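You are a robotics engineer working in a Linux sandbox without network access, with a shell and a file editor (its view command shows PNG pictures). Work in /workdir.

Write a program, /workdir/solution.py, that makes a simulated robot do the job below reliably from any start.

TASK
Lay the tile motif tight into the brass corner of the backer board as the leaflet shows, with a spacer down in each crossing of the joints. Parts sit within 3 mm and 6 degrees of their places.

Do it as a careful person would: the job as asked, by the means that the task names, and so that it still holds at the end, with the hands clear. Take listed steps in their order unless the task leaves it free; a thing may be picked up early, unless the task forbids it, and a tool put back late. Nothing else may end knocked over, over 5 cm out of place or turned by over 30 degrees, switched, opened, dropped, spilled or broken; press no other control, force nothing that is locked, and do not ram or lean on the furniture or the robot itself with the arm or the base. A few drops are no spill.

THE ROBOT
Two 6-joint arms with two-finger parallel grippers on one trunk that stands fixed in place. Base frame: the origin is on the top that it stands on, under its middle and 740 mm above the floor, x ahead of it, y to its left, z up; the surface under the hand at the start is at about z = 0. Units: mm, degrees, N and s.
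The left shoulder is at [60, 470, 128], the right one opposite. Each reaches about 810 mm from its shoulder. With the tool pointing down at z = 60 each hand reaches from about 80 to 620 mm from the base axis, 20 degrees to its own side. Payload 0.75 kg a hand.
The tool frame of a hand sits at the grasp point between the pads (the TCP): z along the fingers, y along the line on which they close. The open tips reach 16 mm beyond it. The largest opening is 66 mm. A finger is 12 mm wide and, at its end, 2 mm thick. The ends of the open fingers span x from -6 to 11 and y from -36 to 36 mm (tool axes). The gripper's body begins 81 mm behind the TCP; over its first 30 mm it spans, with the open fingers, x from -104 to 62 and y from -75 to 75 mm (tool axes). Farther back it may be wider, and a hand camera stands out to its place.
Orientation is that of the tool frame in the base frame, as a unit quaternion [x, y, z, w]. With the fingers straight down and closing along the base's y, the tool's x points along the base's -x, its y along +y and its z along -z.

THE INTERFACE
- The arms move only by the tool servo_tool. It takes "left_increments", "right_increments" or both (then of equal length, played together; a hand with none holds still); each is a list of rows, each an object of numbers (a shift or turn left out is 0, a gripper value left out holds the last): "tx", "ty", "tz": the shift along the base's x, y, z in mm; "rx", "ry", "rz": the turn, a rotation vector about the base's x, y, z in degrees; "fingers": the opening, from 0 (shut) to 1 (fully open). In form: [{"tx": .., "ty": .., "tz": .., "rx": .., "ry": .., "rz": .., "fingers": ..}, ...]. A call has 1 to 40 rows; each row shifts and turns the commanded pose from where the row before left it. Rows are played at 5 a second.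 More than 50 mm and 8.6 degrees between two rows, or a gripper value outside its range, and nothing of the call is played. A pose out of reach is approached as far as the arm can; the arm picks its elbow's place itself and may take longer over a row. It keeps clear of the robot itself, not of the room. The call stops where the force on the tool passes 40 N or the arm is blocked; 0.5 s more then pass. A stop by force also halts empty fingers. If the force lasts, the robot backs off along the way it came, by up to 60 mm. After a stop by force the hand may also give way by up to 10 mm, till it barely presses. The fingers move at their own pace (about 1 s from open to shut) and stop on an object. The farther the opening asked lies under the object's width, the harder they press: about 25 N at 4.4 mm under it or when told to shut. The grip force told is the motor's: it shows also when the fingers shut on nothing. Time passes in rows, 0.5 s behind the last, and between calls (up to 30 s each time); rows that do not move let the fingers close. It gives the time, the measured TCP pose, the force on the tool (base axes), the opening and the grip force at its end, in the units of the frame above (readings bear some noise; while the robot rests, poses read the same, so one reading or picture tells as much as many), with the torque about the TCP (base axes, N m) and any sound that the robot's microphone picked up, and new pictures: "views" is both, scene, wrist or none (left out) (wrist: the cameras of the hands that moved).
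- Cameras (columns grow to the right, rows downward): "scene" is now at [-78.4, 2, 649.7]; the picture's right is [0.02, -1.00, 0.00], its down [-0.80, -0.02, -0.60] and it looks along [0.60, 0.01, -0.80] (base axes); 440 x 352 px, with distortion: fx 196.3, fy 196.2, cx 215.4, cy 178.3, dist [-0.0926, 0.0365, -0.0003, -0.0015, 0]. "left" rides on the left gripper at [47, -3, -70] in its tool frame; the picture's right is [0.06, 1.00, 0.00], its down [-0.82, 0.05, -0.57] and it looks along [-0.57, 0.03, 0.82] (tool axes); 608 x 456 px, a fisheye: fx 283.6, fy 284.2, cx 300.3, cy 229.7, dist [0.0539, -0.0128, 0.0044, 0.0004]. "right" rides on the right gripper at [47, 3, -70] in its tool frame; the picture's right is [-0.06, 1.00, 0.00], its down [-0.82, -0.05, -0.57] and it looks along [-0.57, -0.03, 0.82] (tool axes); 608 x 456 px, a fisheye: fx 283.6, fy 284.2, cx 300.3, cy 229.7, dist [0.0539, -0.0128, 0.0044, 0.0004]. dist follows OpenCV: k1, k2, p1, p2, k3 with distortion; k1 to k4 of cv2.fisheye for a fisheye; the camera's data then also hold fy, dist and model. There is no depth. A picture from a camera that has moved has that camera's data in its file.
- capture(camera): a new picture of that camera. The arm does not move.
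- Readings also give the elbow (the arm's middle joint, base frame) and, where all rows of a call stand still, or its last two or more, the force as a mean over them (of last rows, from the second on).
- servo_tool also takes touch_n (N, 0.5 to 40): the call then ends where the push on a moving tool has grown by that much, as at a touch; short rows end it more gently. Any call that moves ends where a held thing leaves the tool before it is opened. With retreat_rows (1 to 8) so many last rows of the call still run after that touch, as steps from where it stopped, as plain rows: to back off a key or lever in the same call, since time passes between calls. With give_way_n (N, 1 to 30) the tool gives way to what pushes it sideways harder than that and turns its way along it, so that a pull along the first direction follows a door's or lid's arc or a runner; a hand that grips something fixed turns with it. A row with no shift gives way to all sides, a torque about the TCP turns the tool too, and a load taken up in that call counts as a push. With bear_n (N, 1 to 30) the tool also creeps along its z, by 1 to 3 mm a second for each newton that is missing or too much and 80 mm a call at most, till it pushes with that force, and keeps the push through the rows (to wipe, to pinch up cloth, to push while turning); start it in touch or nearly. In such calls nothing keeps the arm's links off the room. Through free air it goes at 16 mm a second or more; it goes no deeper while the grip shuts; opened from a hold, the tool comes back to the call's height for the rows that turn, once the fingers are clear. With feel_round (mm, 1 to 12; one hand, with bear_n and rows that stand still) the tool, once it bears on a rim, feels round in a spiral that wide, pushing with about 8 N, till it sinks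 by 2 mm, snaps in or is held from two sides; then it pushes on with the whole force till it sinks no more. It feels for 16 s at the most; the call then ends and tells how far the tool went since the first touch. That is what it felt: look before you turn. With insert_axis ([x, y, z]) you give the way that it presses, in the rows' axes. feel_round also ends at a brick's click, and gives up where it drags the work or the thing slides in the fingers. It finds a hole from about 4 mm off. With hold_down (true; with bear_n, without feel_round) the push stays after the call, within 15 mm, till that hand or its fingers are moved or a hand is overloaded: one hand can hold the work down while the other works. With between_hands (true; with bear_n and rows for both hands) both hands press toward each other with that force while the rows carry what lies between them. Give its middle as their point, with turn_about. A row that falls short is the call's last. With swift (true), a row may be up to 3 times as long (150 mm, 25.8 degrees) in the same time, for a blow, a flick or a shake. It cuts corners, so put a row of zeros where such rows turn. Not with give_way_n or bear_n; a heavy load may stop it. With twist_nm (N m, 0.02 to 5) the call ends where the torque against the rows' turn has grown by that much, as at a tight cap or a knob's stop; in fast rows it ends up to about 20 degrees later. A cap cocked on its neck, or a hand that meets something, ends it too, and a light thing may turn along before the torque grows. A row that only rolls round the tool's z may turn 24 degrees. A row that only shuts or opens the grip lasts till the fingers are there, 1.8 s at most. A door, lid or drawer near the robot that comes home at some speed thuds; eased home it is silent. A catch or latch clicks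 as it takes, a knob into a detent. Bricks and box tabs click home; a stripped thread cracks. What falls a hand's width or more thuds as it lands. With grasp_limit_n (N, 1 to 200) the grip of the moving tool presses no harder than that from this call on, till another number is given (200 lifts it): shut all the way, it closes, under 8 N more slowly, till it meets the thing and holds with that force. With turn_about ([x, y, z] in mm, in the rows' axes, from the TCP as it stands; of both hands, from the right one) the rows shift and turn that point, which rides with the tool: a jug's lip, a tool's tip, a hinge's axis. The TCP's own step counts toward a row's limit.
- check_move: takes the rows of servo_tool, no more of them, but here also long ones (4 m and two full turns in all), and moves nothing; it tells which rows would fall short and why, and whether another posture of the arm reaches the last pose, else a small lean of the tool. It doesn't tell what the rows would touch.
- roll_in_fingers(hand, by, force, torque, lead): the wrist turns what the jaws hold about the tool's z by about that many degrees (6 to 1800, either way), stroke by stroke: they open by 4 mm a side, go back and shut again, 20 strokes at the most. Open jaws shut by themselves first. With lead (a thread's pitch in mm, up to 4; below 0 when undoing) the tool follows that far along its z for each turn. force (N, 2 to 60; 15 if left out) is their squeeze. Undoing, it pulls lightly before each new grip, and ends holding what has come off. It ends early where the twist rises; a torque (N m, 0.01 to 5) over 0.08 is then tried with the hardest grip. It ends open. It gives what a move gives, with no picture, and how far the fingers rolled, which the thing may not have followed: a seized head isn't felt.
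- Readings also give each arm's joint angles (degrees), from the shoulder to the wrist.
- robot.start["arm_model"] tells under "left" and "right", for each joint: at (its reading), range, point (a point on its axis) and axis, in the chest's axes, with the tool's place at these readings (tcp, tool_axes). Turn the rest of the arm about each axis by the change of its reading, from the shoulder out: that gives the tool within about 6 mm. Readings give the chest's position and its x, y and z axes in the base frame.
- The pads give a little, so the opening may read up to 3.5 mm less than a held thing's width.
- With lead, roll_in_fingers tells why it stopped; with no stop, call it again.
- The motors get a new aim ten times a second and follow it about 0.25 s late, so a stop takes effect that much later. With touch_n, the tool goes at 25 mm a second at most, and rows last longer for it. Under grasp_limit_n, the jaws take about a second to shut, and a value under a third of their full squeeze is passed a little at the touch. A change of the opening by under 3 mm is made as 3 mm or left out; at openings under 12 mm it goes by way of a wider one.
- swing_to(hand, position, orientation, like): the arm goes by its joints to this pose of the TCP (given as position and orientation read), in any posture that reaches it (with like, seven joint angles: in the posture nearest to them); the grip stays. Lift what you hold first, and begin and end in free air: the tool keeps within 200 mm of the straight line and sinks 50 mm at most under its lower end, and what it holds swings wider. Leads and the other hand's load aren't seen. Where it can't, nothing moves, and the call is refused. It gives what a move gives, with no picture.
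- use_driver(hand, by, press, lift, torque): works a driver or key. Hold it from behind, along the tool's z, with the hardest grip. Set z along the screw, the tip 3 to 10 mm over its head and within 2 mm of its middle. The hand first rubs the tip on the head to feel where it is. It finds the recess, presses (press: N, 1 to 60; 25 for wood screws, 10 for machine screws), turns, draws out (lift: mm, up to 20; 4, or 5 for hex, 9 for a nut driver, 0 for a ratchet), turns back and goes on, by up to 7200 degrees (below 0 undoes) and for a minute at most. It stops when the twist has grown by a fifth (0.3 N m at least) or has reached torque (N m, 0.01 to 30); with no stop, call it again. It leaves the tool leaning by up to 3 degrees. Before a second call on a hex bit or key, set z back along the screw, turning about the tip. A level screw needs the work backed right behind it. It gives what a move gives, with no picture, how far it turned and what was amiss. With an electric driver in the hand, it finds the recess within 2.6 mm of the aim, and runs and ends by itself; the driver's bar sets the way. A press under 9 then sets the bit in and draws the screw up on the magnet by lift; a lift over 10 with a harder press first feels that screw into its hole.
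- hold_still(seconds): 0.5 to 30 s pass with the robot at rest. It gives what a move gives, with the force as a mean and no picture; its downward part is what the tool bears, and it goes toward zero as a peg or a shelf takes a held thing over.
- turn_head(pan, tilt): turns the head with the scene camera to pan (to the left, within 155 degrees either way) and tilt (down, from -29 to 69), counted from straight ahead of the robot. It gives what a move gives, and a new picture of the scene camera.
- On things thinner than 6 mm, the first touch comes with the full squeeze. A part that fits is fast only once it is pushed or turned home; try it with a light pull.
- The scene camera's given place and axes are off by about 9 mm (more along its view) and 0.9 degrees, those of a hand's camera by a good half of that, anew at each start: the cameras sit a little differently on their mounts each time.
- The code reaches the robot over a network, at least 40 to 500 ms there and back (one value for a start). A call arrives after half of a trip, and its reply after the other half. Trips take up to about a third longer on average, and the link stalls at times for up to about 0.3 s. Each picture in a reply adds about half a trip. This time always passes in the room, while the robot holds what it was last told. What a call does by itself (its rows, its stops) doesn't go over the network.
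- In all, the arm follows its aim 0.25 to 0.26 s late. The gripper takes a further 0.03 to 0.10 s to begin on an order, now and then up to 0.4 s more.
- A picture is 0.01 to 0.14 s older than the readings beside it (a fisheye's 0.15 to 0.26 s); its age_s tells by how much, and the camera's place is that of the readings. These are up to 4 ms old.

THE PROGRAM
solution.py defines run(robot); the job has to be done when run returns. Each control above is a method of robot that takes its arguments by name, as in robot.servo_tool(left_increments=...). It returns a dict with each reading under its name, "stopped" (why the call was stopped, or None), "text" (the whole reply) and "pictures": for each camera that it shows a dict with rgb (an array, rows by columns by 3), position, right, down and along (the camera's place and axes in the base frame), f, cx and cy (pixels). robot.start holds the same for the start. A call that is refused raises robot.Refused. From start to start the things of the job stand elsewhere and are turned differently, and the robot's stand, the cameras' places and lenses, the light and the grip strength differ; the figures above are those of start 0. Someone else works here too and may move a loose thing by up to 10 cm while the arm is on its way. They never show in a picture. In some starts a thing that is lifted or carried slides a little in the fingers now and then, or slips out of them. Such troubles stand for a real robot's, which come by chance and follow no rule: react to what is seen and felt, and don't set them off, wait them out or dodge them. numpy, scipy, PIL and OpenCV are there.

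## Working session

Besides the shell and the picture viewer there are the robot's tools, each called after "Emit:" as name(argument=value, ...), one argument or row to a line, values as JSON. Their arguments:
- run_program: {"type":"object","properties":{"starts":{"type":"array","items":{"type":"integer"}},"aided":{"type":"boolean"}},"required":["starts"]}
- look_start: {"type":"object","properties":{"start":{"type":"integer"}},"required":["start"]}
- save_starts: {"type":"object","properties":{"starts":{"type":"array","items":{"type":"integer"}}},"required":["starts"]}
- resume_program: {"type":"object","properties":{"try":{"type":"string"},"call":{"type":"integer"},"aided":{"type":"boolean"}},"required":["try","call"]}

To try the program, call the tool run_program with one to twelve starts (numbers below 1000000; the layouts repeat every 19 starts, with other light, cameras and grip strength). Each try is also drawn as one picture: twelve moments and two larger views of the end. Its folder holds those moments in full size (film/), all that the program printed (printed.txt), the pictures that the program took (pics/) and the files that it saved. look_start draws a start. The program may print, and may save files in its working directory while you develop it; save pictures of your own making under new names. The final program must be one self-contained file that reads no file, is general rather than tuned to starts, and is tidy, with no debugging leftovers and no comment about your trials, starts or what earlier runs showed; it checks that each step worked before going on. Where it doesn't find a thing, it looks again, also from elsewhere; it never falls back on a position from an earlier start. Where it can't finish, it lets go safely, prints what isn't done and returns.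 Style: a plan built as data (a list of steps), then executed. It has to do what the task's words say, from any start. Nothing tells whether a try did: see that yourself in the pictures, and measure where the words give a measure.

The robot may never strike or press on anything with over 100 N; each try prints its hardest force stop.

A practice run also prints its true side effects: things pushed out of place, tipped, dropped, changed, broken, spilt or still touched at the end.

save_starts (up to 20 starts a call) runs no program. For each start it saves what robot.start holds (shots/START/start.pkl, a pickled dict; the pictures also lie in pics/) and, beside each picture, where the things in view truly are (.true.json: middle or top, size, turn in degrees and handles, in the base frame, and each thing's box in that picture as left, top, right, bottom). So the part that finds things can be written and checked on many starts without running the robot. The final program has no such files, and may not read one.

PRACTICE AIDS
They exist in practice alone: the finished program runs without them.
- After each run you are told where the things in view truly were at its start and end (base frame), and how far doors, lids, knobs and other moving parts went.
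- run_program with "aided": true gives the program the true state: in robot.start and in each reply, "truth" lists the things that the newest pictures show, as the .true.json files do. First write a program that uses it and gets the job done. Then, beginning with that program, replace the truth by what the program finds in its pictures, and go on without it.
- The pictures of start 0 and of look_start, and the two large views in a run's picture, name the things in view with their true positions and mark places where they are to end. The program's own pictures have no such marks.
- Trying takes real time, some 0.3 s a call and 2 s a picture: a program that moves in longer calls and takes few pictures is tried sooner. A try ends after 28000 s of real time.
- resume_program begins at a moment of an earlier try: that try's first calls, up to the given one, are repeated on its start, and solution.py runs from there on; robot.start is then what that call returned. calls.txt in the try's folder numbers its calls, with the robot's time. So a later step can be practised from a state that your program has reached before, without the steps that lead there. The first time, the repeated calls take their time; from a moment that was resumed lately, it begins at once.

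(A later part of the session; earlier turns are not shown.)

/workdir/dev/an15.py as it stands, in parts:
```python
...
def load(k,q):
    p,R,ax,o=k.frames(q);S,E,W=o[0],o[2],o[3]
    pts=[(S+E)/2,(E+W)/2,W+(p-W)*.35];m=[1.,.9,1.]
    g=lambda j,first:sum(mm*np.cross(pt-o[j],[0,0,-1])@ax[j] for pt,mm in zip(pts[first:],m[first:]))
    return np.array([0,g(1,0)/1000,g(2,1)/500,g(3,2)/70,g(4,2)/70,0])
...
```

```bash
cd /workdir; cat src/c_things.py src/d_arm.py
```

```text
# ---------------------------------------------------------------------------------- the things

TIP = np.array([3.6, 0.0, 16.3])
TILE, TILE_HEIGHT, PITCH = 50.0, 10.0, 53.0
BACKER_TOP, RAIL_TOP, RAIL = 26.0, 36.0, 78.5
DISC, KNOB, KNOB_TOP, BLADE, BLADE_DEPTH = 13.0, 6.0, 17.0, 8.0, 7.0


def finger_section(height):
    """The x span of a finger, and its y span outward from the jaw, at a height above its tip."""
    return ((TIP[0] - 5 - 0.358 * height, TIP[0] + 5 + 0.205 * height),
            (0.098 * height - 0.07, 1.43 + 0.42 * height))


def finger_corner(opening, side, height, i, j):
    xs, ys = finger_section(height)
    return (xs[i], side * (opening / 2 + ys[j]), TIP[2] - height)


def finger_points(opening, sides=(-1, 1)):
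    """Points on the fingers, in the tool frame."""
    points = []
    for height in (0, 3, 6, 9, 12, 16, 20, 25, 30, 36, 44, 52, 62, 74, 86):
        (x0, x1), ys = finger_section(height)
        points += [(x, side * (opening / 2 + y), TIP[2] - height)
                   for x in np.linspace(x0, x1, 4) for y in ys for side in sides]
    return np.array(points)


# The slide rail, the motor's housing, the camera and the wrist, in the tool frame.
HAND_POINTS = np.vstack([grid(np.linspace(-35, 30, 3), np.linspace(-75, 75, 7), (-81, -111)),
                         grid((-104, -75, -45), (-35, 0, 35), (-95, -135)),
                         grid((45, 66), (-24, 0, 24), (-67, -100)),
                         grid((-45, 45), (-45, 45), (-150, -200))])


class Fingers(Body):
    """Both fingers of a hand, in the tool frame."""

    def __init__(self, frame, opening):
        super().__init__(frame)
        self.opening = opening

    def lines(self, eye):
        lines = []
        for side in (-1, 1):
            for a, b, within, name in (((0, 0, 0), (55, 0, 0), (1, 0, 0), "far"),
                                       ((0, 0, 0), (0, 1, 0), (0, 0, -1), "end"),
                                       ((0, 1, 1), (32, 1, 1), (0, -side, 0), "near")):
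                lines.append((finger_corner(self.opening, side, *a),
                              finger_corner(self.opening, side, *b), within, "dark", f"{name}{side}"))
        return lines

    def mask(self, view):
        heights = (0, 10, 20, 30, 40, 50, 60, 72, 85)
        for side in (-1, 1):
            for span in zip(heights, heights[1:]):
                points = [finger_corner(self.opening, side, height, i, j)
                          for height in span for i in (0, 1) for j in (0, 1)]
                if span[0] >= 40:
                    points += [(x, y + side * 40, z) for x, y, z in points]
                view.hide(apply(self.pose, points))


class Board(Body):
    """A board, with its frame on the table under its middle."""

    def __init__(self, frame, half_x, half_y, height, colour):
        super().__init__(frame)
        self.corners, self.height, self.colour = rectangle(half_x, half_y), height, colour
        self.boxes = [((-half_x, -half_y, 0), (half_x, half_y, height))]

    def lines(self, eye):
        return outline(eye, self.corners, self.height, self.height, self.colour)

    def within(self, points):
        """How far points lie inside its outline, seen from above."""
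        return -box_distance(apply(inv(self.pose), points)[..., :2], *self.corners[::2])


class Rails(Body):
    """The brass corner, at -x, +y of the backer board on which it rides."""

    OUTER = RAIL + 12
    boxes = [((-OUTER, RAIL, BACKER_TOP), (100, OUTER, RAIL_TOP)),
             ((-OUTER, -100, BACKER_TOP), (-RAIL, OUTER, RAIL_TOP))]

    def lines(self, eye):
        inner, outer = RAIL + 0.15, self.OUTER - 0.15
        corners = [(-outer, -99.7), (-inner, -99.7), (-inner, inner), (99.7, inner), (99.7, outer),
                   (-outer, outer)]
        return outline(eye, corners, RAIL_TOP - 0.2, BACKER_TOP, "yellow", grazing=0.4)


class Tile(Body):
    """A tile, with its frame at the middle of its face. A corner tile is white at -x, +y."""

    GLAZE = 1.5
    boxes = [((-25, -25, -TILE_HEIGHT), (25, 25, 0))]
    vertices = grid((-25, 25), (-25, 25), (-TILE_HEIGHT, 0))
    hull = grid(np.linspace(-25, 25, 5), np.linspace(-25, 25, 5), (-TILE_HEIGHT, 0))

    def __init__(self, frame, kind):
        super().__init__(frame)
        self.kind = kind

    def lines(self, eye):
        colours = ["blue", "blue", "white", "white"] if self.kind == "corner" else self.kind
        lines = outline(eye, rectangle(25, 25), 0, -self.GLAZE, colours)
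        if self.kind == "corner":
            lines.append(((-22, -22, 0), (22, 22, 0), unit([1, -1, 0]), "blue", "split"))
        return lines

    def mask(self, view, margin=2):
        view.hide(apply(self.pose, self.hull), margin)


def ring(radius, z, count=24):
    angles = np.arange(count) * 2 * np.pi / count
    return np.c_[radius * np.cos(angles), radius * np.sin(angles), np.full(count, z)]


class Spacer(Body):
    """A spacer, with its frame under the middle of its disc and its knob along z."""

    kind = "spacer"
    blade = np.vstack([grid((-BLADE, BLADE), (-1.2, 1.2), (0, 1.6 - BLADE_DEPTH)),
                       grid((-BLADE, BLADE), (-0.2, 0.2), [-BLADE_DEPTH])])
    parts = {"disc": np.vstack([ring(DISC, 0, 32), ring(DISC, 2, 32)]),
             "knob": np.vstack([ring(KNOB, 2), ring(KNOB, KNOB_TOP - 1), ring(KNOB - 1, KNOB_TOP)]),
             "blade x": blade, "blade y": blade[:, [1, 0, 2]]}
    vertices = hull = np.vstack(list(parts.values()))

    def samples(self, view):
        frame, found = self.pose, []
        pixels = {name: view.project(apply(frame, part)).astype(np.float32)
                  for name, part in self.parts.items()}
        order = {name: cv2.convexHull(uv, returnPoints=False).ravel() for name, uv in pixels.items()}
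        rims = {name: pixels[name][order[name]] for name in pixels}
        normals = {name: unit(np.roll(rim, -1, 0) - rim)[:, ::-1] * (1, -1)
                   for name, rim in rims.items()}
        for name, rim in rims.items():
            sides = np.linalg.norm(np.roll(rim, -1, 0) - rim, axis=1) + 1e-6
            ends = np.cumsum(sides)
            count = int(np.clip(ends[-1] / (1.5 if "blade" in name else 2.5), 8, 90))
            at = (np.arange(count) + 0.5) * ends[-1] / count
            side = np.searchsorted(ends, at)
            along = (1 - (ends[side] - at) / sides[side])[:, None]
            corners = self.parts[name][order[name]]
            points = corners[side] + along * (np.roll(corners, -1, 0) - corners)[side]
            uv = view.project(apply(frame, points))
            keep = np.ones(count, bool)
            for other in set(rims) - {name}:
                for probe in (uv, uv + 2.5 * normals[name][side]):
                    keep &= ((probe[:, None] - rims[other]) * normals[other]).sum(2).max(1) > 0.5
            quarter = (np.arctan2(*normals[name][side].T) // (np.pi / 2)).astype(int)
            found.append((points[keep], uv[keep], normals[name][side][keep],
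                          np.full(count, "orange")[keep],
                          np.array([f"{name} {k}" for k in quarter])[keep]))
        return [np.concatenate(values) for values in zip(*found)]

    def distance(self, points, knob=True):
        local = apply(inv(self.pose), points)
        flat_points = np.stack([np.hypot(local[..., 0], local[..., 1]), local[..., 2]], -1)
        drums = [(DISC, 0, 2), (BLADE, -BLADE_DEPTH, 0)] + [(KNOB, 2, KNOB_TOP)] * knob
        return np.min([box_distance(flat_points, (-r, a), (r, b)) for r, a, b in drums], axis=0)

    def hides(self, eye, points):
        middle = apply(self.pose, (0, 0, 4))
        rays = unit(points - eye)
        reach = rays @ (middle - eye)
        near = np.linalg.norm(eye + rays * reach[:, None] - middle, axis=1) < DISC + 3
        return near & (reach < np.linalg.norm(points - eye, axis=1) + DISC)

    def mask(self, view, margin=2):
        for part in self.parts.values():
            view.hide(apply(self.pose, part), margin)

    def overlap(self, view, blockers):
        """How well its silhouette covers the orange round it, from 0 to 1."""
        middle = view.project(apply(self.pose, (0, 0, 4)))
        half = int(24 * view.scale_at(self.position))
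        corner = middle.round() - half
        pixels = corner + grid(np.arange(2 * half), np.arange(2 * half))[:, ::-1]
        drawn = np.zeros((2 * half, 2 * half), np.uint8)
        for part in self.parts.values():
            points = apply(self.pose, part)
            points = points[~np.any([b.hides(view.eye, points + UP) for b in blockers], axis=0)]
            if len(points) > 2:
                uv = cv2.convexHull((view.project(points) - corner).astype(np.float32))
                cv2.fillConvexPoly(drawn, (uv * 16).astype(np.int32), 255, shift=4)
        rows = pixels.reshape(2 * half, 2 * half, 2)
        shown, orange = view.shows(rows), view.sample(view.colour("orange"), rows)
        both = np.minimum(drawn / 255, orange)[shown].sum()
        return both / (np.maximum(drawn / 255, orange)[shown].sum() + 1)


def resting(vertices, rot, x, y, height):
    """The pose in which a thing that is turned by rot touches a level top."""
    return pose((x, y, height - (vertices @ rot[2]).min()), rot)


# ---------------------------------------------------------------------------------- the arms

JOINTS = [0, 1, 3, 4, 5, 6]
UPPER_ARM_BEND = 11.31
STRAIGHTEST_ELBOW = 36.0


class Trouble(Exception):
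    """A step did not work out."""


class Linkage:
    """The geometry of one arm, in closed form."""

    def __init__(self, start, side):
        model = start["arm_model"][side]
        points = np.array(model["point"], float)
        self.sign = 1 if side == "right" else -1
        self.shoulder = points[1] + start["chest position"]
        self.lengths = np.linalg.norm(np.diff([*points[[1, 3, 5]], model["tcp"]], axis=0), axis=1)
        self.limits = np.array(model["range"], float)[JOINTS] + (7, -7)
        self.limits[2, 0] = STRAIGHTEST_ELBOW

    def chain(self, q):
        """The tool's pose, and each joint's axis and a point on it."""
        s, (upper, fore, hand) = self.sign, self.lengths
        waist = rot_z(s * q[0])
        elbow = self.shoulder + waist @ rot_y(q[1] + UPPER_ARM_BEND)[:, 2] * upper
        forearm = waist @ rot_y(q[1] + q[2])
        wrist = elbow + forearm[:, 2] * fore
        rolled = forearm @ rot_z(s * q[3])
        tool = rolled @ rot_y(q[4]) @ rot_z(s * q[5])
        axes = [s * UP, waist[:, 1], waist[:, 1], s * forearm[:, 2], rolled[:, 1], s * tool[:, 2]]
        return (pose(wrist + tool[:, 2] * hand, tool), np.array(axes),
                np.array([self.shoulder, self.shoulder, elbow, wrist, wrist, wrist]))

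    def tool(self, q):
        return self.chain(q)[0]

    def jacobian(self, q):
        tool, axes, points = self.chain(q)
        return np.c_[np.cross(axes, tool[:3, 3] - points) * RAD, axes].T

    def loads(self, q):
        """The weight that each joint bears, about 1 at the most."""
        tool, axes, points = self.chain(q)
        shoulder, _, elbow, wrist = points[:4]
        middles = np.array([shoulder + elbow, elbow + wrist, 1.3 * wrist + 0.7 * tool[:3, 3]]) / 2
        borne = np.array([[0, 0, 0], [1, 0.9, 1], [0, 0.9, 1], [0, 0, 1], [0, 0, 1], [0, 0, 0]])
        lever = borne @ middles - borne.sum(1)[:, None] * points
        return (np.cross(lever, -UP) * axes).sum(1) / (1, 1000, 500, 70, 70, 1)

    def solve(self, frame):
        """The elbow-up joint angles for a pose, with the arm straight if it is too far."""
        s, (upper, fore, hand) = self.sign, self.lengths
        w = frame[:3, 3] - frame[:3, 2] * hand - self.shoulder
        span = np.clip(np.linalg.norm(w), 50, upper + fore - 0.01)
        bearing = np.arctan2(w[1], w[0]) / RAD
        lift = np.arccos((upper ** 2 + span ** 2 - fore ** 2) / (2 * upper * span))
        q1 = (np.arctan2(np.hypot(w[0], w[1]), w[2]) - lift) / RAD - UPPER_ARM_BEND
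        inner = np.arccos((upper ** 2 + fore ** 2 - span ** 2) / (2 * upper * fore)) / RAD
        q2 = 180 - inner + UPPER_ARM_BEND
        m = (rot_z(bearing) @ rot_y(q1 + q2)).T @ frame[:3, :3]
        return np.array([s * bearing, q1, q2, s * np.arctan2(m[1, 2], m[0, 2]) / RAD,
                         np.arccos(np.clip(m[2, 2], -1, 1)) / RAD,
                         s * np.arctan2(m[2, 1], -m[2, 0]) / RAD])

    def allows(self, q):
        return bool(np.all((q > self.limits[:, 0]) & (q < self.limits[:, 1])) and q[4] > 12)


class Servo:
    """Learns how far the joints come to rest from their aim, by friction and by their load."""

    def __init__(self, linkage):
        self.linkage = linkage
        # Shift and turn from the motors' aim to the command; friction; its growth; sag.
        self.terms = np.r_[0, 0, -8.3, 0.9 * linkage.sign, 0.75, 0,
                           0.12, 0.45, 0.27, 0.12, 0.2, 0.17, 0.9, 0.2, -1.5, -0.5, -0.3, -0.1]
        self.doubt = np.diag(np.r_[1, 1, 1.5, [0.15] * 3, 0.05, 0.15, 0.08, 0.05, 0.06, 0.06,
                                   0.2, 0.1, 0.2, 0.2, 0.3, 0.2] ** 2)

    def rows(self, q, ways):
        load = self.linkage.loads(q)
        return np.c_[np.diag(ways), np.diag(ways * np.abs(load))[:, 1:3], np.diag(load)[:, 1:5]]

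    def lag(self, q, ways):
        return self.rows(q, ways) @ self.terms[6:]

    def command(self, aim):
        return shifted(self.linkage.tool(aim), self.terms[:3]) @ pose(rot=rot_of(self.terms[3:6]))

    def aim(self, command):
        return self.linkage.solve(shifted(command, -self.terms[:3]) @ pose(rot=rot_of(-self.terms[3:6])))

    def learn(self, command, q, ways):
        """Takes in where the joints that have just slid, in these ways, came to rest."""
        slid, aim = ways != 0, self.aim(command)
        back = np.linalg.inv(self.linkage.jacobian(aim))
        rows = np.c_[back[:, :3], back[:, 3:] @ command[:3, :3], self.rows(q, ways)][slid]
        miss = (aim - q - self.lag(q, ways))[slid]
        spread = rows @ self.doubt @ rows.T + np.diag(0.2 ** 2 + miss ** 2 / 4)
        gain = self.doubt @ rows.T @ np.linalg.inv(spread)
        self.terms = self.terms + gain @ miss
        self.doubt = self.doubt - gain @ rows @ self.doubt


class Arm:
    """One arm. Its poses are true ones: the readings, corrected by what its camera has shown."""

    LEVERS = np.array([9.0, 8.0, 6.0, 3.5, 3.5, 0.6])
    FULL_OPENING = 66.0

    def __init__(self, robot, side):
        self.robot, self.side = robot, side
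        self.linkage = Linkage(robot.start, side)
        self.servo = Servo(self.linkage)
        self.offsets = np.zeros(12)
        self.rest_error = (np.eye(4), np.zeros(6))
        self.extra_lag = np.zeros((3, 6))
        self.ways = np.zeros(6, int)
        self.held = self.gain = None
        self.parked = False
        self.take(robot.start)
        self.command = self.reading
        self.camera = inv(self.reading) @ View(self.picture).pose

    def take(self, reply):
        """Takes in a reply's readings."""
        def value(name):
            return np.array(reply[f"{self.side}_{name}"], float)

        self.reading = pose(value("position"), Rotation.from_quat(value("orientation")).as_matrix())
        q, noise = value("joint angles")[JOINTS], np.repeat((0.1, 0.12), 3)
        rows = self.linkage.jacobian(q) / noise[:, None]
        miss = step_between(self.linkage.tool(q), self.reading) / noise
        self.q = q + np.linalg.solve(rows.T @ rows + np.eye(6) / 0.035 ** 2, rows.T @ miss)
        self.opening, self.grip_force = float(value("opening")), float(value("grip_force"))
        self.lift_force = value("wrist_force")[2]
        self.picture = (reply.get("pictures") or {}).get(self.side)
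        self.pose = stepped(self.model(), self.error_near(self.model()))

    def bend(self, q):
        """How far the joints truly lie from their readings."""
        sag = np.zeros(6)
        sag[[1, 2, 4]] = self.offsets[9:]
        return self.offsets[:6] + sag * self.linkage.loads(q)

    def model(self):
        return shifted(self.linkage.tool(self.q + self.bend(self.q)), self.offsets[6:9])

    def model_rows(self):
        """How the tool's pose changes with each offset."""
        rows = self.linkage.jacobian(self.q + self.bend(self.q))
        return np.c_[rows, np.eye(6)[:, :3], (rows * self.linkage.loads(self.q))[:, [1, 2, 4]]]

    def error_near(self, frame):
        """What the last picture left unexplained, as far as it still holds at a pose."""
        where, error = self.rest_error
        return error * np.exp(-np.sum((step_between(where, frame) / np.repeat((90, 40), 3)) ** 2))

    def saw_itself_at(self, frame):
        self.rest_error = (frame, step_between(self.model(), frame))
        self.pose = frame

    def joints_for(self, frame):
        frame = shifted(stepped(frame, -self.error_near(frame)), -self.offsets[6:9])
        q = self.linkage.solve(frame)
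        return q - self.bend(q - self.offsets[:6])

    def strain(self, frame):
        """What a pose costs the arm: little in the middle of its range, infinite outside."""
        q = self.joints_for(frame)
        if not self.linkage.allows(q):
            return np.inf
        room = np.minimum(q - self.linkage.limits[:, 0], self.linkage.limits[:, 1] - q)
        return np.sum(np.clip(1 - room / (10, 10, 25, 20, 15, 15), 0, 1) ** 2) + (q[3] / 120) ** 2

    def play(self, aims, opening=None, rest=2, look=False):
        """Sends the motors through these aims."""
        commands = [self.command] + [self.servo.command(aim) for aim in aims]
        steps = [step_between(a, b) for a, b in zip(commands, commands[1:])] + [np.zeros(6)] * rest
        rows = [dict(zip(("tx", "ty", "tz", "rx", "ry", "rz"), map(float, step))) for step in steps]
        if opening is not None:
            rows[0]["fingers"] = float(np.clip(opening / self.FULL_OPENING, 0, 1))
        call = {f"{self.side}_increments": rows}
        if np.any(np.linalg.norm(np.reshape(steps, (-1, 2, 3)), axis=2) > (49, 8.4)):
            call["swift"] = True
        if look:
            call["views"] = "wrist"
        reply = self.robot.servo_tool(**call)
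        self.take(reply)
        self.command, self.parked = commands[-1], False
        if reply["stopped"] or "out of reach" in reply["text"]:
            self.command = self.reading
            self.servo.doubt[:6, :6] += np.diag(np.repeat((6.0, 1.0), 3) ** 2)
            raise Trouble(f"the {self.side} arm stopped short: {reply['stopped'] or 'out of reach'}")

    def drive(self, path, **options):
        """Takes the joints along a path, with the aims leading by what friction and load need."""
        start, aim, aims, at = self.q, self.servo.aim(self.command), [], self.q
        self.extra_lag *= np.exp(-np.sum((path[-1] - start) ** 2) / 30 ** 2)
        driven = np.zeros(6, bool)
        for q in path:
            moves = np.abs(q - at) * self.LEVERS > 0.15
            self.ways = np.where(moves, np.sign(q - at), self.ways).astype(int)
            driven |= moves
            at = np.where(moves, q, at)
            lead = q + self.servo.lag(q, self.ways) + self.extra_lag[self.ways, range(6)]
            if not driven[1]:
                aim[1] = (q + self.servo.lag(q, 0.4 * self.ways))[1]
            aims.append(np.where(driven, lead, aim))
        while len(aims) > 36:
            self.play(aims[:36], rest=0)
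            aims = aims[36:]
        self.play(aims, **options)
        if self.lift_force < 7:
            slid = (self.q - start) * self.ways > 1.0
            self.servo.learn(self.command, self.q, self.ways * slid)
            lag = self.servo.aim(self.command) - self.q - self.servo.lag(self.q, self.ways)
            change = 0.6 * driven * (lag - self.extra_lag[self.ways, range(6)])
            self.extra_lag[self.ways, range(6)] += change
            self.extra_lag[-self.ways, range(6)] += 0.4 * change

    def move(self, *frames, step=36.0, **options):
        """Takes the tool in straight lines through these poses."""
        path, last = [], self.q
        for frame in frames:
            goal = self.joints_for(frame)
            a, b = self.linkage.tool(last)[:3, 3], self.linkage.tool(goal)[:3, 3]
            count = int(max(np.linalg.norm(b - a) / step, np.abs(goal - last).max() * 2.5 / step)) + 1
            for share in np.arange(1, count + 1) / count:
                plain = last + share * (goal - last)
                straight = self.linkage.solve(pose(a + share * (b - a), self.linkage.tool(plain)[:3, :3]))
                straight[2] = max(straight[2], STRAIGHTEST_ELBOW - 4)
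                path.append(straight if np.abs(straight - plain).max() < 60 else plain)
            path[-1] = last = goal
        self.drive(path, **options)

    def nudge(self, frame, point=TIP, slack=1.5, step=5.0, **options):
        """A short move that brings one point of the tool exactly to its place at a pose.

        It spares the shoulder, whose friction is high, where that turns the tool by under slack.
        """
        lever = self.pose[:3, :3] @ point
        rows = self.linkage.jacobian(self.q + self.bend(self.q))
        rows[:3] += np.cross(rows[3:].T * RAD, lever).T
        miss = np.r_[apply(frame, point) - apply(self.pose, point), step_between(self.pose, frame)[3:]]
        weights = np.array([10, 10, 10, 1, 1, 3.0])
        change = np.linalg.solve(rows, miss)
        others = [0, 2, 3, 4, 5]
        spared = np.zeros(6)
        spared[others] = np.linalg.lstsq(rows[:, others] * weights[:, None], miss * weights, None)[0]
        if np.linalg.norm((rows @ spared - miss)[3:]) < slack:
            change = spared
        count = int(max(np.linalg.norm(miss[:3]) / step, np.abs(change).max() / 5)) + 1
        self.drive([self.q + change * k / count for k in range(1, count + 1)], **options)

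    def miss(self, frame, point=TIP):
        return apply(frame, point) - apply(self.pose, point)

    def settle(self, frame, level, upright, point=TIP, tries=4):
        """Nudges till a point of the tool is within these tolerances. Tells whether it is."""
        for left in range(tries, -1, -1):
            miss = self.miss(frame, point)
            if np.hypot(miss[0], miss[1]) < level and abs(miss[2]) < upright:
                return True
            if left:
                self.nudge(frame, point)
        return False

    def set_fingers(self, opening, look=False):
        self.play([], opening=opening, rest=2, look=look)
```

```bash
cd /workdir; cat src/e_scene.py; cat dbg.py; cat exp7.py
```

```text
# ---------------------------------------------------------------------------------- the scene

class Clutter:
    """The tall things that stand behind the boards, as a map of heights."""

    CELL, ORIGIN, SHAPE = 5.0, np.array([300.0, -600.0]), (90, 240)

    def __init__(self, view, boards):
        cells = grid(*map(np.arange, self.SHAPE)) * self.CELL + self.ORIGIN
        points = np.c_[cells, np.zeros(len(cells))].reshape(*self.SHAPE, 3)
        pixels = view.project(points)
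        bare = view.sample(view.colour("green") + view.colour("wood"), pixels) > 0.4
        for board in boards:
            bare |= board.within(points) > 0
        tall = cv2.morphologyEx((~bare).astype(np.uint8), cv2.MORPH_CLOSE, np.ones((3, 3)))
        tall = cv2.morphologyEx(tall, cv2.MORPH_OPEN, np.ones((13, 13)))
        labels = cv2.connectedComponents(tall)[1]
        tall = np.isin(labels, labels[np.abs(points[..., 1]) < 250]) & (tall > 0)
        inside, outside = (cv2.distanceTransform(m.astype(np.uint8), cv2.DIST_L2, 3) for m in (tall, ~tall))
        self.depths = (inside - outside) * self.CELL

    def depth(self, points):
        """How far points lie within the footprint."""
        cells = ((np.asarray(points)[..., :2] - self.ORIGIN) / self.CELL).round().astype(int)
        kept = np.clip(cells, 0, np.array(self.SHAPE) - 1)
        return self.depths[kept[..., 0], kept[..., 1]] + np.minimum(cells[..., 0], 0) * self.CELL

    def distance(self, points):
        depth = self.depth(points) + 15
        return np.maximum(-depth, points[..., 2] - 105 - 0.8 * np.maximum(depth, 0))


class Scene:
    """What is where, and the arms' calibration. Each picture of a hand camera refines both."""

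    def __init__(self, robot):
        self.robot = robot
        self.arms = [Arm(robot, side) for side in ("left", "right")]
        self.backer = Board(np.eye(4), 110, 110, BACKER_TOP, "grey")
        self.rails = Rails(np.eye(4), self.backer)
        self.boards = [self.backer, Board(np.eye(4), 115, 140, 12, "wood"),
                       Board(np.eye(4), 115, 140, 24, "wood")]
        self.fixtures = [*self.boards, self.rails]
        self.clutter = None
        self.things = []
        self.backer_error = np.inf
        arm_doubt = [1.0, 0.4, 0.4, 2.5, 1.8, 3.5, 4.0, 2.0, 1.0, 0.4, 0.4, 0.4]
        self.doubt = np.diag(np.r_[arm_doubt, arm_doubt, np.zeros(9)] ** 2)
        for arm in self.arms:
            self.find_fingers(arm)

    @staticmethod
    def find_fingers(arm):
        """Finds how the camera sits on the hand from where it shows the fingers."""
        view, fingers = View(arm.picture), Fingers(np.eye(4), arm.opening)
        view.pose = arm.camera
        points, _, normal, colours, _ = (v[::3] for v in edge_samples(view, fingers))
        for step, count in ((2.0, 7), (0.7, 2)):
            shifts = grid(*[np.arange(-count, count + 1) * step] * 3)
            at = view.project(points - shifts[:, None])
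            score = contrast(view, at, normal, colours, 1 + 2 * step)[0].sum(1)
            view.pose = shifted(view.pose, shifts[score.argmax()])
        fit(view, [fingers], (5, 3, 2), prior=np.diag(np.repeat((4.0, 0.3), 3) ** 2))
        arm.camera, arm.gain = view.pose, view.gain

    def find_boards(self, picture):
        """Finds the boards and the clutter in a picture of the scene camera."""
        view = View(picture)
        before = [board.pose for board in self.boards]
        for board, side in zip(self.boards, (0, 1, -1)):
            x, y = (320, 0) if side == 0 else self.backer.position[:2] + (0, 260 * side)
            turns = range(0, 90 if side == 0 else 180, 6)
            board.pose = search(view, board, [flat(x, y, 0, a) for a in turns], 204, 12)[0][1]
            board.sigma = np.array([10, 10, 0, 0, 0, 5.0])
            fit(view, [board], (5, 3, 2))
            if board.share < 0.3:
                raise Trouble("a board is not to be seen")
        turns = [self.backer.pose @ flat(0, 0, 0, a) for a in range(0, 360, 90)]
        tops = np.vstack([grid(np.linspace(-80, 90, 20), (82, 87), [RAIL_TOP - 3]),
                          grid((-82, -87), np.linspace(-90, 80, 20), [RAIL_TOP - 3])])
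        rgb = [view.sample(view.rgb, view.project(apply(frame, tops))) for frame in turns]
        self.backer.pose = turns[np.argmax([np.mean(np.log((c[:, 0] + 8) / (c[:, 2] + 8))) for c in rgb])]
        self.clutter = Clutter(view, self.boards)
        for i, (board, old) in enumerate(zip(self.boards, before)):
            if np.linalg.norm(board.position - old[:3, 3]) < 25 and board.spread[0] < 99:
                board.pose = stepped(old, 0.0 * step_between(old, board.pose))
            own = slice(24 + 3 * i, 27 + 3 * i)
            self.doubt[own], self.doubt[:, own] = 0, 0
            self.doubt[own, own] = np.diag((4.0, 4.0, 1.2)) ** 2
        self.doubt[24:, 24:] += np.tile(np.diag((12.0, 12.0, 1.0)) ** 2, (3, 3))
        return view

    def laid(self):
        """The tiles that lie on the backer board."""
        return [t for t in self.things if t.parent is self.backer and t.kind != "spacer"]

    def look(self, arm):
        """Takes in the arm's newest picture, or a fresh one. Gives its view."""
        if arm.picture is None:
            arm.play([], rest=1, look=True)
        view = View(arm.picture, arm.gain)
        arm.gain, arm.picture = view.gain, None
        arm.saw_itself_at(arm.model())
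        view.pose = arm.pose @ arm.camera
        Fingers(arm.pose, arm.opening).mask(view)
        if arm.held:
            self.see_held(view, arm)
        self.register(view, arm)
        return view

    def register(self, view, arm):
        """Fits the camera to the boards and the laid tiles, and learns from the fit."""
        own = 12 * self.arms.index(arm)
        rows = np.zeros((24, 33))
        rows[:6, own:own + 12] = arm.model_rows()
        rows[[6, 7, 11, 12, 13, 17, 18, 19, 23], range(24, 33)] = 1
        self.doubt += np.diag(np.r_[np.tile(np.repeat((0.01, 0.03, 0.005), (6, 3, 3)), 2),
                                    0.8, 0.8, 0.25, [0.15, 0.15, 0.05] * 2] ** 2)
        prior = rows @ self.doubt @ rows.T + np.diag(np.r_[np.repeat((0.6, 0.22), 3), [1e-3] * 18] ** 2)
        pivot, first = arm.pose[:3, 3], view.pose
        pixels = 5 * np.sqrt(np.diag(prior)[3:6].max()) + view.scale_at(pivot * (1, 1, 0)) * np.sqrt(
            np.diag(prior)[[0, 1, 6, 7]].max())
        if pixels > 6:
            self.rough_fit(view, arm, prior)
        bodies = [*self.fixtures, *self.laid()]
        blockers = [t for t in self.things if t.parent is not arm and t not in bodies]
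        windows = [w for w in (14, 9) if w < 3 * pixels] + [5, 3, 2]
        start = np.concatenate([step_between(pose(pivot), view.pose @ inv(first) @ pose(pivot))]
                               + [np.zeros(6)] * 3)
        steps, covariance = fit(view, bodies, windows, blockers, prior, pivot)

cat: dbg.py: No such file or directory
cat: exp7.py: No such file or directory
```

```bash
cd /workdir; ls dev view shots/0 runs runs/006_start1 | head -150; cat dev/dbg.py; cat dev/exp7.py
```

```text
dev:
an1.py
an10.py
an11.py
an12.py
an13.py
an14.py
an15.py
an16.py
an17.py
an2.py
an3.py
an4.py
an5.py
an6.py
an7.py
an8.py
an9.py
cal.pkl
crop.py
dbg.py
exp7.py
handeye.pkl
kin.py
lib0.py
lib1.py
mon.py
mont.py
v0.py

runs:
002_start1
003_start0
004_start5
005_start13
005_start4
005_start8
006_start1
006_start11
006_start12
006_start16
006_start2
006_start3
006_start6
007_start1
007_start11
007_start16
007_start2
007_start3
007_start6

runs/006_start1:
calls.txt
film
film.png
log.pkl
pics
printed.txt
solution.py

shots/0:
pics
start.pkl

view:
a.png
b.png
m0.png
m1.png
m2.png
import sys,glob,pickle,json
for f in sorted(glob.glob('/workdir/src/[a-z]_*.py')): exec(compile(open(f).read(),f,'exec'))
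np.set_printoptions(precision=2,suppress=True,linewidth=220,floatmode='fixed',sign=' ')
def show(name,im): cv2.imwrite('/workdir/view/'+name+'.png',np.ascontiguousarray(im[...,::-1]))
def reading(r,s): return pose(r[s+'_position'],Rotation.from_quat(r[s+'_orientation']).as_matrix())
def draw(view,bodies,z=1,blockers=(),text='',turn=None,mask=False):
    im=np.clip(view.rgb,0,255)
    if mask: im=im*(1-.4*view.hidden[...,None])+np.array([60,0,60])*view.hidden[...,None]
    im=cv2.resize(im.astype('uint8'),None,fx=z,fy=z,interpolation=cv2.INTER_CUBIC)
    for b in bodies:
        if not b.lines(np.array([1.,2,300])): continue
        P,uv,n,c,nm=edge_samples(view,b,[*bodies,*blockers])
        if not len(P):continue
        o,w=match_edges(view,uv,n,c,2)
        for p,oo,ww in zip(uv,o,w):
            cv2.circle(im,tuple((((p+.5)*z-.5)*16).astype(int)),14,(0,255,0) if ww>.3 and abs(oo)<1.2 else (255,0,0),-1,cv2.LINE_AA,4)
    if view.fisheye if turn is None else turn: im=im[::-1,::-1].copy()
    cv2.putText(im,text,(3,14),0,.5,(255,255,0),1)
    return im
def tile_up(ims,cols,w=None):
    if w: ims=[cv2.resize(i,(w,w*3//4),interpolation=cv2.INTER_AREA) for i in ims]
    ims=list(ims)
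    while len(ims)%cols: ims.append(ims[0]*0)
    return np.vstack([np.hstack(ims[i:i+cols]) for i in range(0,len(ims),cols)])
def start_of(s): return pickle.load(open(f'/workdir/shots/{s}/start.pkl','rb'))
def truth_of(s):
    T={}
    for c in ['scene','left','right']:
        for t in json.load(open(f'/workdir/shots/{s}/pics/000_{c}.true.json'))['things']: T[(t['name'],tuple(t['centre']))]=t
    return list(T.values())
import pickle
LOG=[]
def rd(r,s): return pose(r[s+'_position'],Rotation.from_quat(r[s+'_orientation']).as_matrix())
class A:
    def __init__(s,robot,side):
        s.robot=robot;s.side=side;s.k=Linkage(robot.start,side);s.sv=Servo(s.k);s.cmd=rd(robot.start,side);s.take(robot.start)
    def take(s,r):
        s.r=r;q=np.array(r[s.side+'_joint angles'])[JOINTS];J=s.k.jacobian(q)/np.r_[[.1]*3,[.12]*3][:,None]
        e=step_between(s.k.tool(q),rd(r,s.side))/np.r_[[.1]*3,[.12]*3]
        s.q=q+np.linalg.solve(J.T@J+np.eye(6)/.035**2,J.T@e)
    def go(s,goal,n=None,rest=2,tag='',f=None,mask=None,learn=True,**kw):
        q0=s.q;aim0=s.sv.aim(s.cmd);dq=goal-q0;lever=np.array([9,8,6,3.5,3.5,.6])
        ways=np.sign(dq)*(abs(dq)*lever>.2)
        if mask is not None: ways=ways*mask
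        aim=np.where(ways!=0,goal+s.sv.lag(goal,ways),aim0)
        if n is None:
            st=step_between(s.k.tool(q0),s.k.tool(goal));n=int(max(np.linalg.norm(st[:3])/35,abs(dq).max()/10))+1
        rows=[];first=np.where(ways!=0,q0+s.sv.lag(q0,ways),aim0)
        for i in range(1,n+1):
            c=s.sv.command(first+(aim-first)*i/n);rows.append(dict(zip(('tx','ty','tz','rx','ry','rz'),map(float,step_between(s.cmd,c)))));s.cmd=c
        if f is not None: rows[0]['fingers']=f
        sw=any(np.linalg.norm([r['rx'],r['ry'],r['rz']])>8.5 or np.linalg.norm([r['tx'],r['ty'],r['tz']])>49 for r in rows)
        if sw: kw['swift']=True
        r=s.robot.servo_tool(**{s.side+'_increments':rows+[dict(tx=0)]*rest},**kw);s.take(r)
        if learn: s.sv.learn(s.cmd,s.q,ways*((s.q-q0)*ways>.25))
        LOG.append(dict(side=s.side,tag=tag,q0=q0,goal=goal,q=s.q,aim0=aim0,aim=aim,ways=ways,r=r,n=n,rest=rest,terms=s.sv.terms,cmd=s.cmd))
        if r['stopped'] or 'out of reach' in r['text']: print('STOP',tag,r['stopped'])
def run(robot):
    B=[t for t in robot.start['truth'] if t['name']=='backer board'][0]['centre'];rng=np.random.default_rng(int(B[0]))
    L,R=A(robot,'left'),A(robot,'right');mode={(340,-15):0,(354,-21):1,(306,43):2,(348,-20):3}.get((int(B[0]),int(B[1])),4)
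    R.go(R.k.solve(pose((230,-330,200),pointing_down(0))))
    a=L;T=pose((310,20,90),pointing_down(-90,10))
    for p in((250,300,120),(330,100,130),(310,20,120),(310,20,90)): a.go(a.k.solve(pose(p,T[:3,:3])),tag='big',rest=3)
    for i in range(3): a.go(a.q,tag='rest',n=1,rest=0)
    if mode<3:
        n,rest=[(1,1),(1,4),(3,2)][mode]
        for i in range(10):
            g=a.k.solve(shifted(T,rng.normal(size=3)*4))
            for j in range(4): a.go(g,n=n,rest=rest,tag='it%d'%j)
    if mode==3:
        for j in range(5):
            for k in (1,1,1,1,-1,-1,-1,-1):
                g=a.q.copy();g[j]+=k*[.15,.2,.25,.4,.4][j];a.go(g,n=1,rest=2,tag='one%d'%j,learn=False)
    if mode==4:
        T=pose((B[0],B[1],56),pointing_down(-90,10));g=a.k.solve(T);a.go(g,f=0,rest=4,tag='pre');a.go(g)
        for i in range(16):
            c=shifted(a.cmd,[0,0,-2.5]);a.cmd=c;r=robot.servo_tool(left_increments=[dict(tz=-2.5),dict(tx=0),dict(tx=0)]);a.take(r);LOG.append(dict(tag='press',r=r,q=a.q,cmd=c))
        for i in range(8):
            c=shifted(a.cmd,[0,0,5]);a.cmd=c;r=robot.servo_tool(left_increments=[dict(tz=5),dict(tx=0),dict(tx=0)]);a.take(r);LOG.append(dict(tag='press',r=r,q=a.q,cmd=c))
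        for kw in (dict(touch_n=3),dict(bear_n=3)):
            r=robot.servo_tool(left_increments=[dict(tz=-3 if 'touch_n' in kw else 0)]*14,**kw);LOG.append(dict(tag='touch',r=r))
            r=robot.servo_tool(left_increments=[dict(tx=0)]*2);LOG.append(dict(tag='after',r=r))
            r=robot.servo_tool(left_increments=[dict(tz=10)]*3+[dict(tx=0)]*2);LOG.append(dict(tag='up',r=r))
    pickle.dump(dict(start=robot.start,log=LOG),open('log.pkl','wb'))
```

View /workdir/start0/pics/000_scene.png

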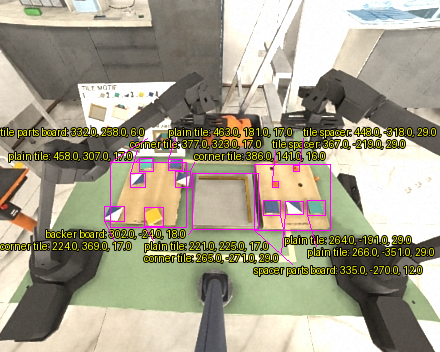

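```bash
cd /workdir; cat dev/an17.py | head -70; python3 - <<'E'
import pickle
for r in ['006_start1','005_start4','004_start5','003_start0']:
    L=pickle.load(open(f'runs/{r}/log.pkl','rb'))
    print(r,type(L), L.keys() if isinstance(L,dict) else len(L))
    lg=L['log'] if isinstance(L,dict) else L
    print(len(lg), type(lg[0]), list(lg[0].keys()) if isinstance(lg[0],dict) else [type(x) for x in lg[0]])
E
cat runs/006_start1/solution.py | tail -50
```

```text
exec(open('/workdir/dev/dbg.py').read())
for s in(2,1,3):
    D=pickle.load(open(f'runs/007_start{s}/log.pkl','rb'));k=Linkage(D['start'],'left');E={}
    for l in D['log']:
        if l['side']=='left':E.setdefault(l['tag'],[]).append(step_between(k.tool(l['goal']),k.tool(l['q']))[:3])
    print(s,'big',np.round(E['big'],1).tolist(),'rest',np.round(E['rest'],1).tolist())
    for j in range(4):print('  it',j,np.sqrt((np.array(E['it%d'%j])**2).mean(0)),np.linalg.norm(E['it%d'%j],axis=1).round(1))
    print('  joint',np.sqrt(np.mean([(l['q']-l['goal'])**2 for l in D['log'] if l['tag'][:2]=='it'],0)),D['log'][-1]['terms'])
D=pickle.load(open(f'runs/007_start16/log.pkl','rb'))
for j in range(5):
    L=[l for l in D['log'] if l['tag']=='one%d'%j];print(j,'daim',np.array([(l['aim']-l['aim0'])[j] for l in L]),'dq',np.array([(l['q']-l['q0'])[j] for l in L]),'others',np.max([abs(l['q']-l['q0']) for l in L],0))
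for s in(6,11):
  D=pickle.load(open(f'runs/007_start{s}/log.pkl','rb'))
  for l in D['log']:
    if l['tag'] in('press','touch','after','up') and (s==6 or l['tag']!='press'):print(l['tag'],l.get('cmd',np.zeros((4,4)))[2,3].round(1),l['r']['left_position'],l['r']['left_wrist_force'],l['r']['stopped'],l['r']['time_s'])
006_start1 <class 'dict'> dict_keys(['start', 'log'])
27 <class 'dict'> ['side', 'q', 'r', 'tag', 'n']
005_start4 <class 'dict'> dict_keys(['start', 'log'])
26 <class 'dict'> ['side', 'p', 'R', 'r', 'tag']
004_start5 <class 'dict'> dict_keys(['start', 'log'])
135 <class 'dict'> ['side', 'p', 'R', 'r', 'tag']
        if views: kw['views']=views
        s.last=s.r.servo_tool(**{s.side+'_increments':rows},**kw)
        s.q=np.array(q,float)
        LOG.append(dict(side=s.side,q=s.q,r=s.last,tag=tag,n=n))
        if s.last['stopped'] or 'out of reach' in s.last['text']: print('STOP',tag,s.last['stopped'],[l for l in s.last['text'].split('\n') if 'reach' in l])
        return s.last
    def go(s,p,R,**kw):
        q=s.k.ik(np.array(p,float),R)
        if q is None or q[2]<25 or (q<s.k.rng[:,0]+3).any() or (q>s.k.rng[:,1]-3).any(): print('skip',p);return
        return s.goq(q,**kw)
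def save(robot):
    pickle.dump(dict(start=robot.start,log=LOG),open('log.pkl','wb'))
def run(robot):
    L=Arm(robot,'left');Rr=Arm(robot,'right')
    B=[t for t in robot.start['truth'] if t['name']=='backer board'][0]['centre']
    mode={(340,-15):'body',(354,-21):'hyst',(306,43):'fric',(348,-20):'fric'}.get((int(B[0]),int(B[1])),'cal')
    b=np.array([B[0],B[1],0.]); sw=dict(swift=True,astep=16,rest=2)
    Rr.go([250,-330,230],down(0,0))
    if mode=='body':
        Rr.go([300,-110,170],down(0,0))
        L.go([300,70,190],down(-90,55),views='both',tag='body',**sw)
        for y,f in((90,1),(-90,0),(-45,1),(180,0.3)):
            Rr.go([300,-110,170],down(y,0),f=f,**sw); Rr.goq(Rr.q,rest=2)
            L.goq(L.q,views='wrist',tag='body',rest=0)
        Rr.go([300,-110,170],down(0,0),f=1,**sw)
        L.go([300,150,120],down(-90,55))
        Rr.go([300,-5,120],down(90,60),**sw)
        L.go([300,50,125],down(-90,55),views='both',tag='body')
        Rr.go([300,-5,120],down(90,60)@Rz(90),**sw)
        L.goq(L.q,views='wrist',tag='body',rest=0)
    if mode=='cal':
      for A,sg in((L,1),(Rr,-1)):
        for p,y,pt in [([-20,40,170],0,-20),([-20,40,90],60,0),([-20,40,90],0,0),([-20,40,90],-90,0),([-20,40,90],-170,0),([0,20,80],-45,30),([-20,50,90],-90,30),([-40,130,90],-45,-15),([0,250,140],0,-15),([-80,300,90],-45,0),([100,250,90],-120,0)]:
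            A.go(b+np.array(p)*[1,sg,1],down(y*sg,pt),views='wrist',tag='cal',**sw)
        A.go([250,sg*330,230],down(0,0),**sw)
    if mode=='hyst':
        A=L;A.go(b+[-10,60,110],down(0,-10));A.go(b+[-10,60,90],down(0,-10),views='wrist',tag='cal');q0=A.q.copy()
        for j,a in enumerate([1.2,2.5,2,3,3,3]):
            for k in (1,0,-1,0):
                q=q0.copy();q[j]+=k*a
                A.goq(q,views='wrist',tag='hyst',rest=1)
    if mode=='fric':
      for A,sg in((L,1),(Rr,-1)):
        for p,y,pt in [([340,0,110],0,0),([330,120,110],-90,0),([420,280,110],0,0),([220,330,110],0,0),([350,0,100],-50,30)]:
            if A.go(np.array(p)*[1,sg,1],down(y*sg,pt),**sw) is None: continue
            q0=A.q.copy();d=np.array([1.2,-2.2,1.8,1.5,1.5,1.5])
            for k in (1,1.3,0,-1,-1.3):
                A.goq(q0+k*d,tag='fric',step=8,rest=2 if k else 0)
        A.go([250,sg*330,230],down(0,0),**sw)
    save(robot)Traceback (most recent call last):
  File "<stdin>", line 3, in <module>
FileNotFoundError: [Errno 2] No such file or directory: 'runs/003_start0/log.pkl'
```

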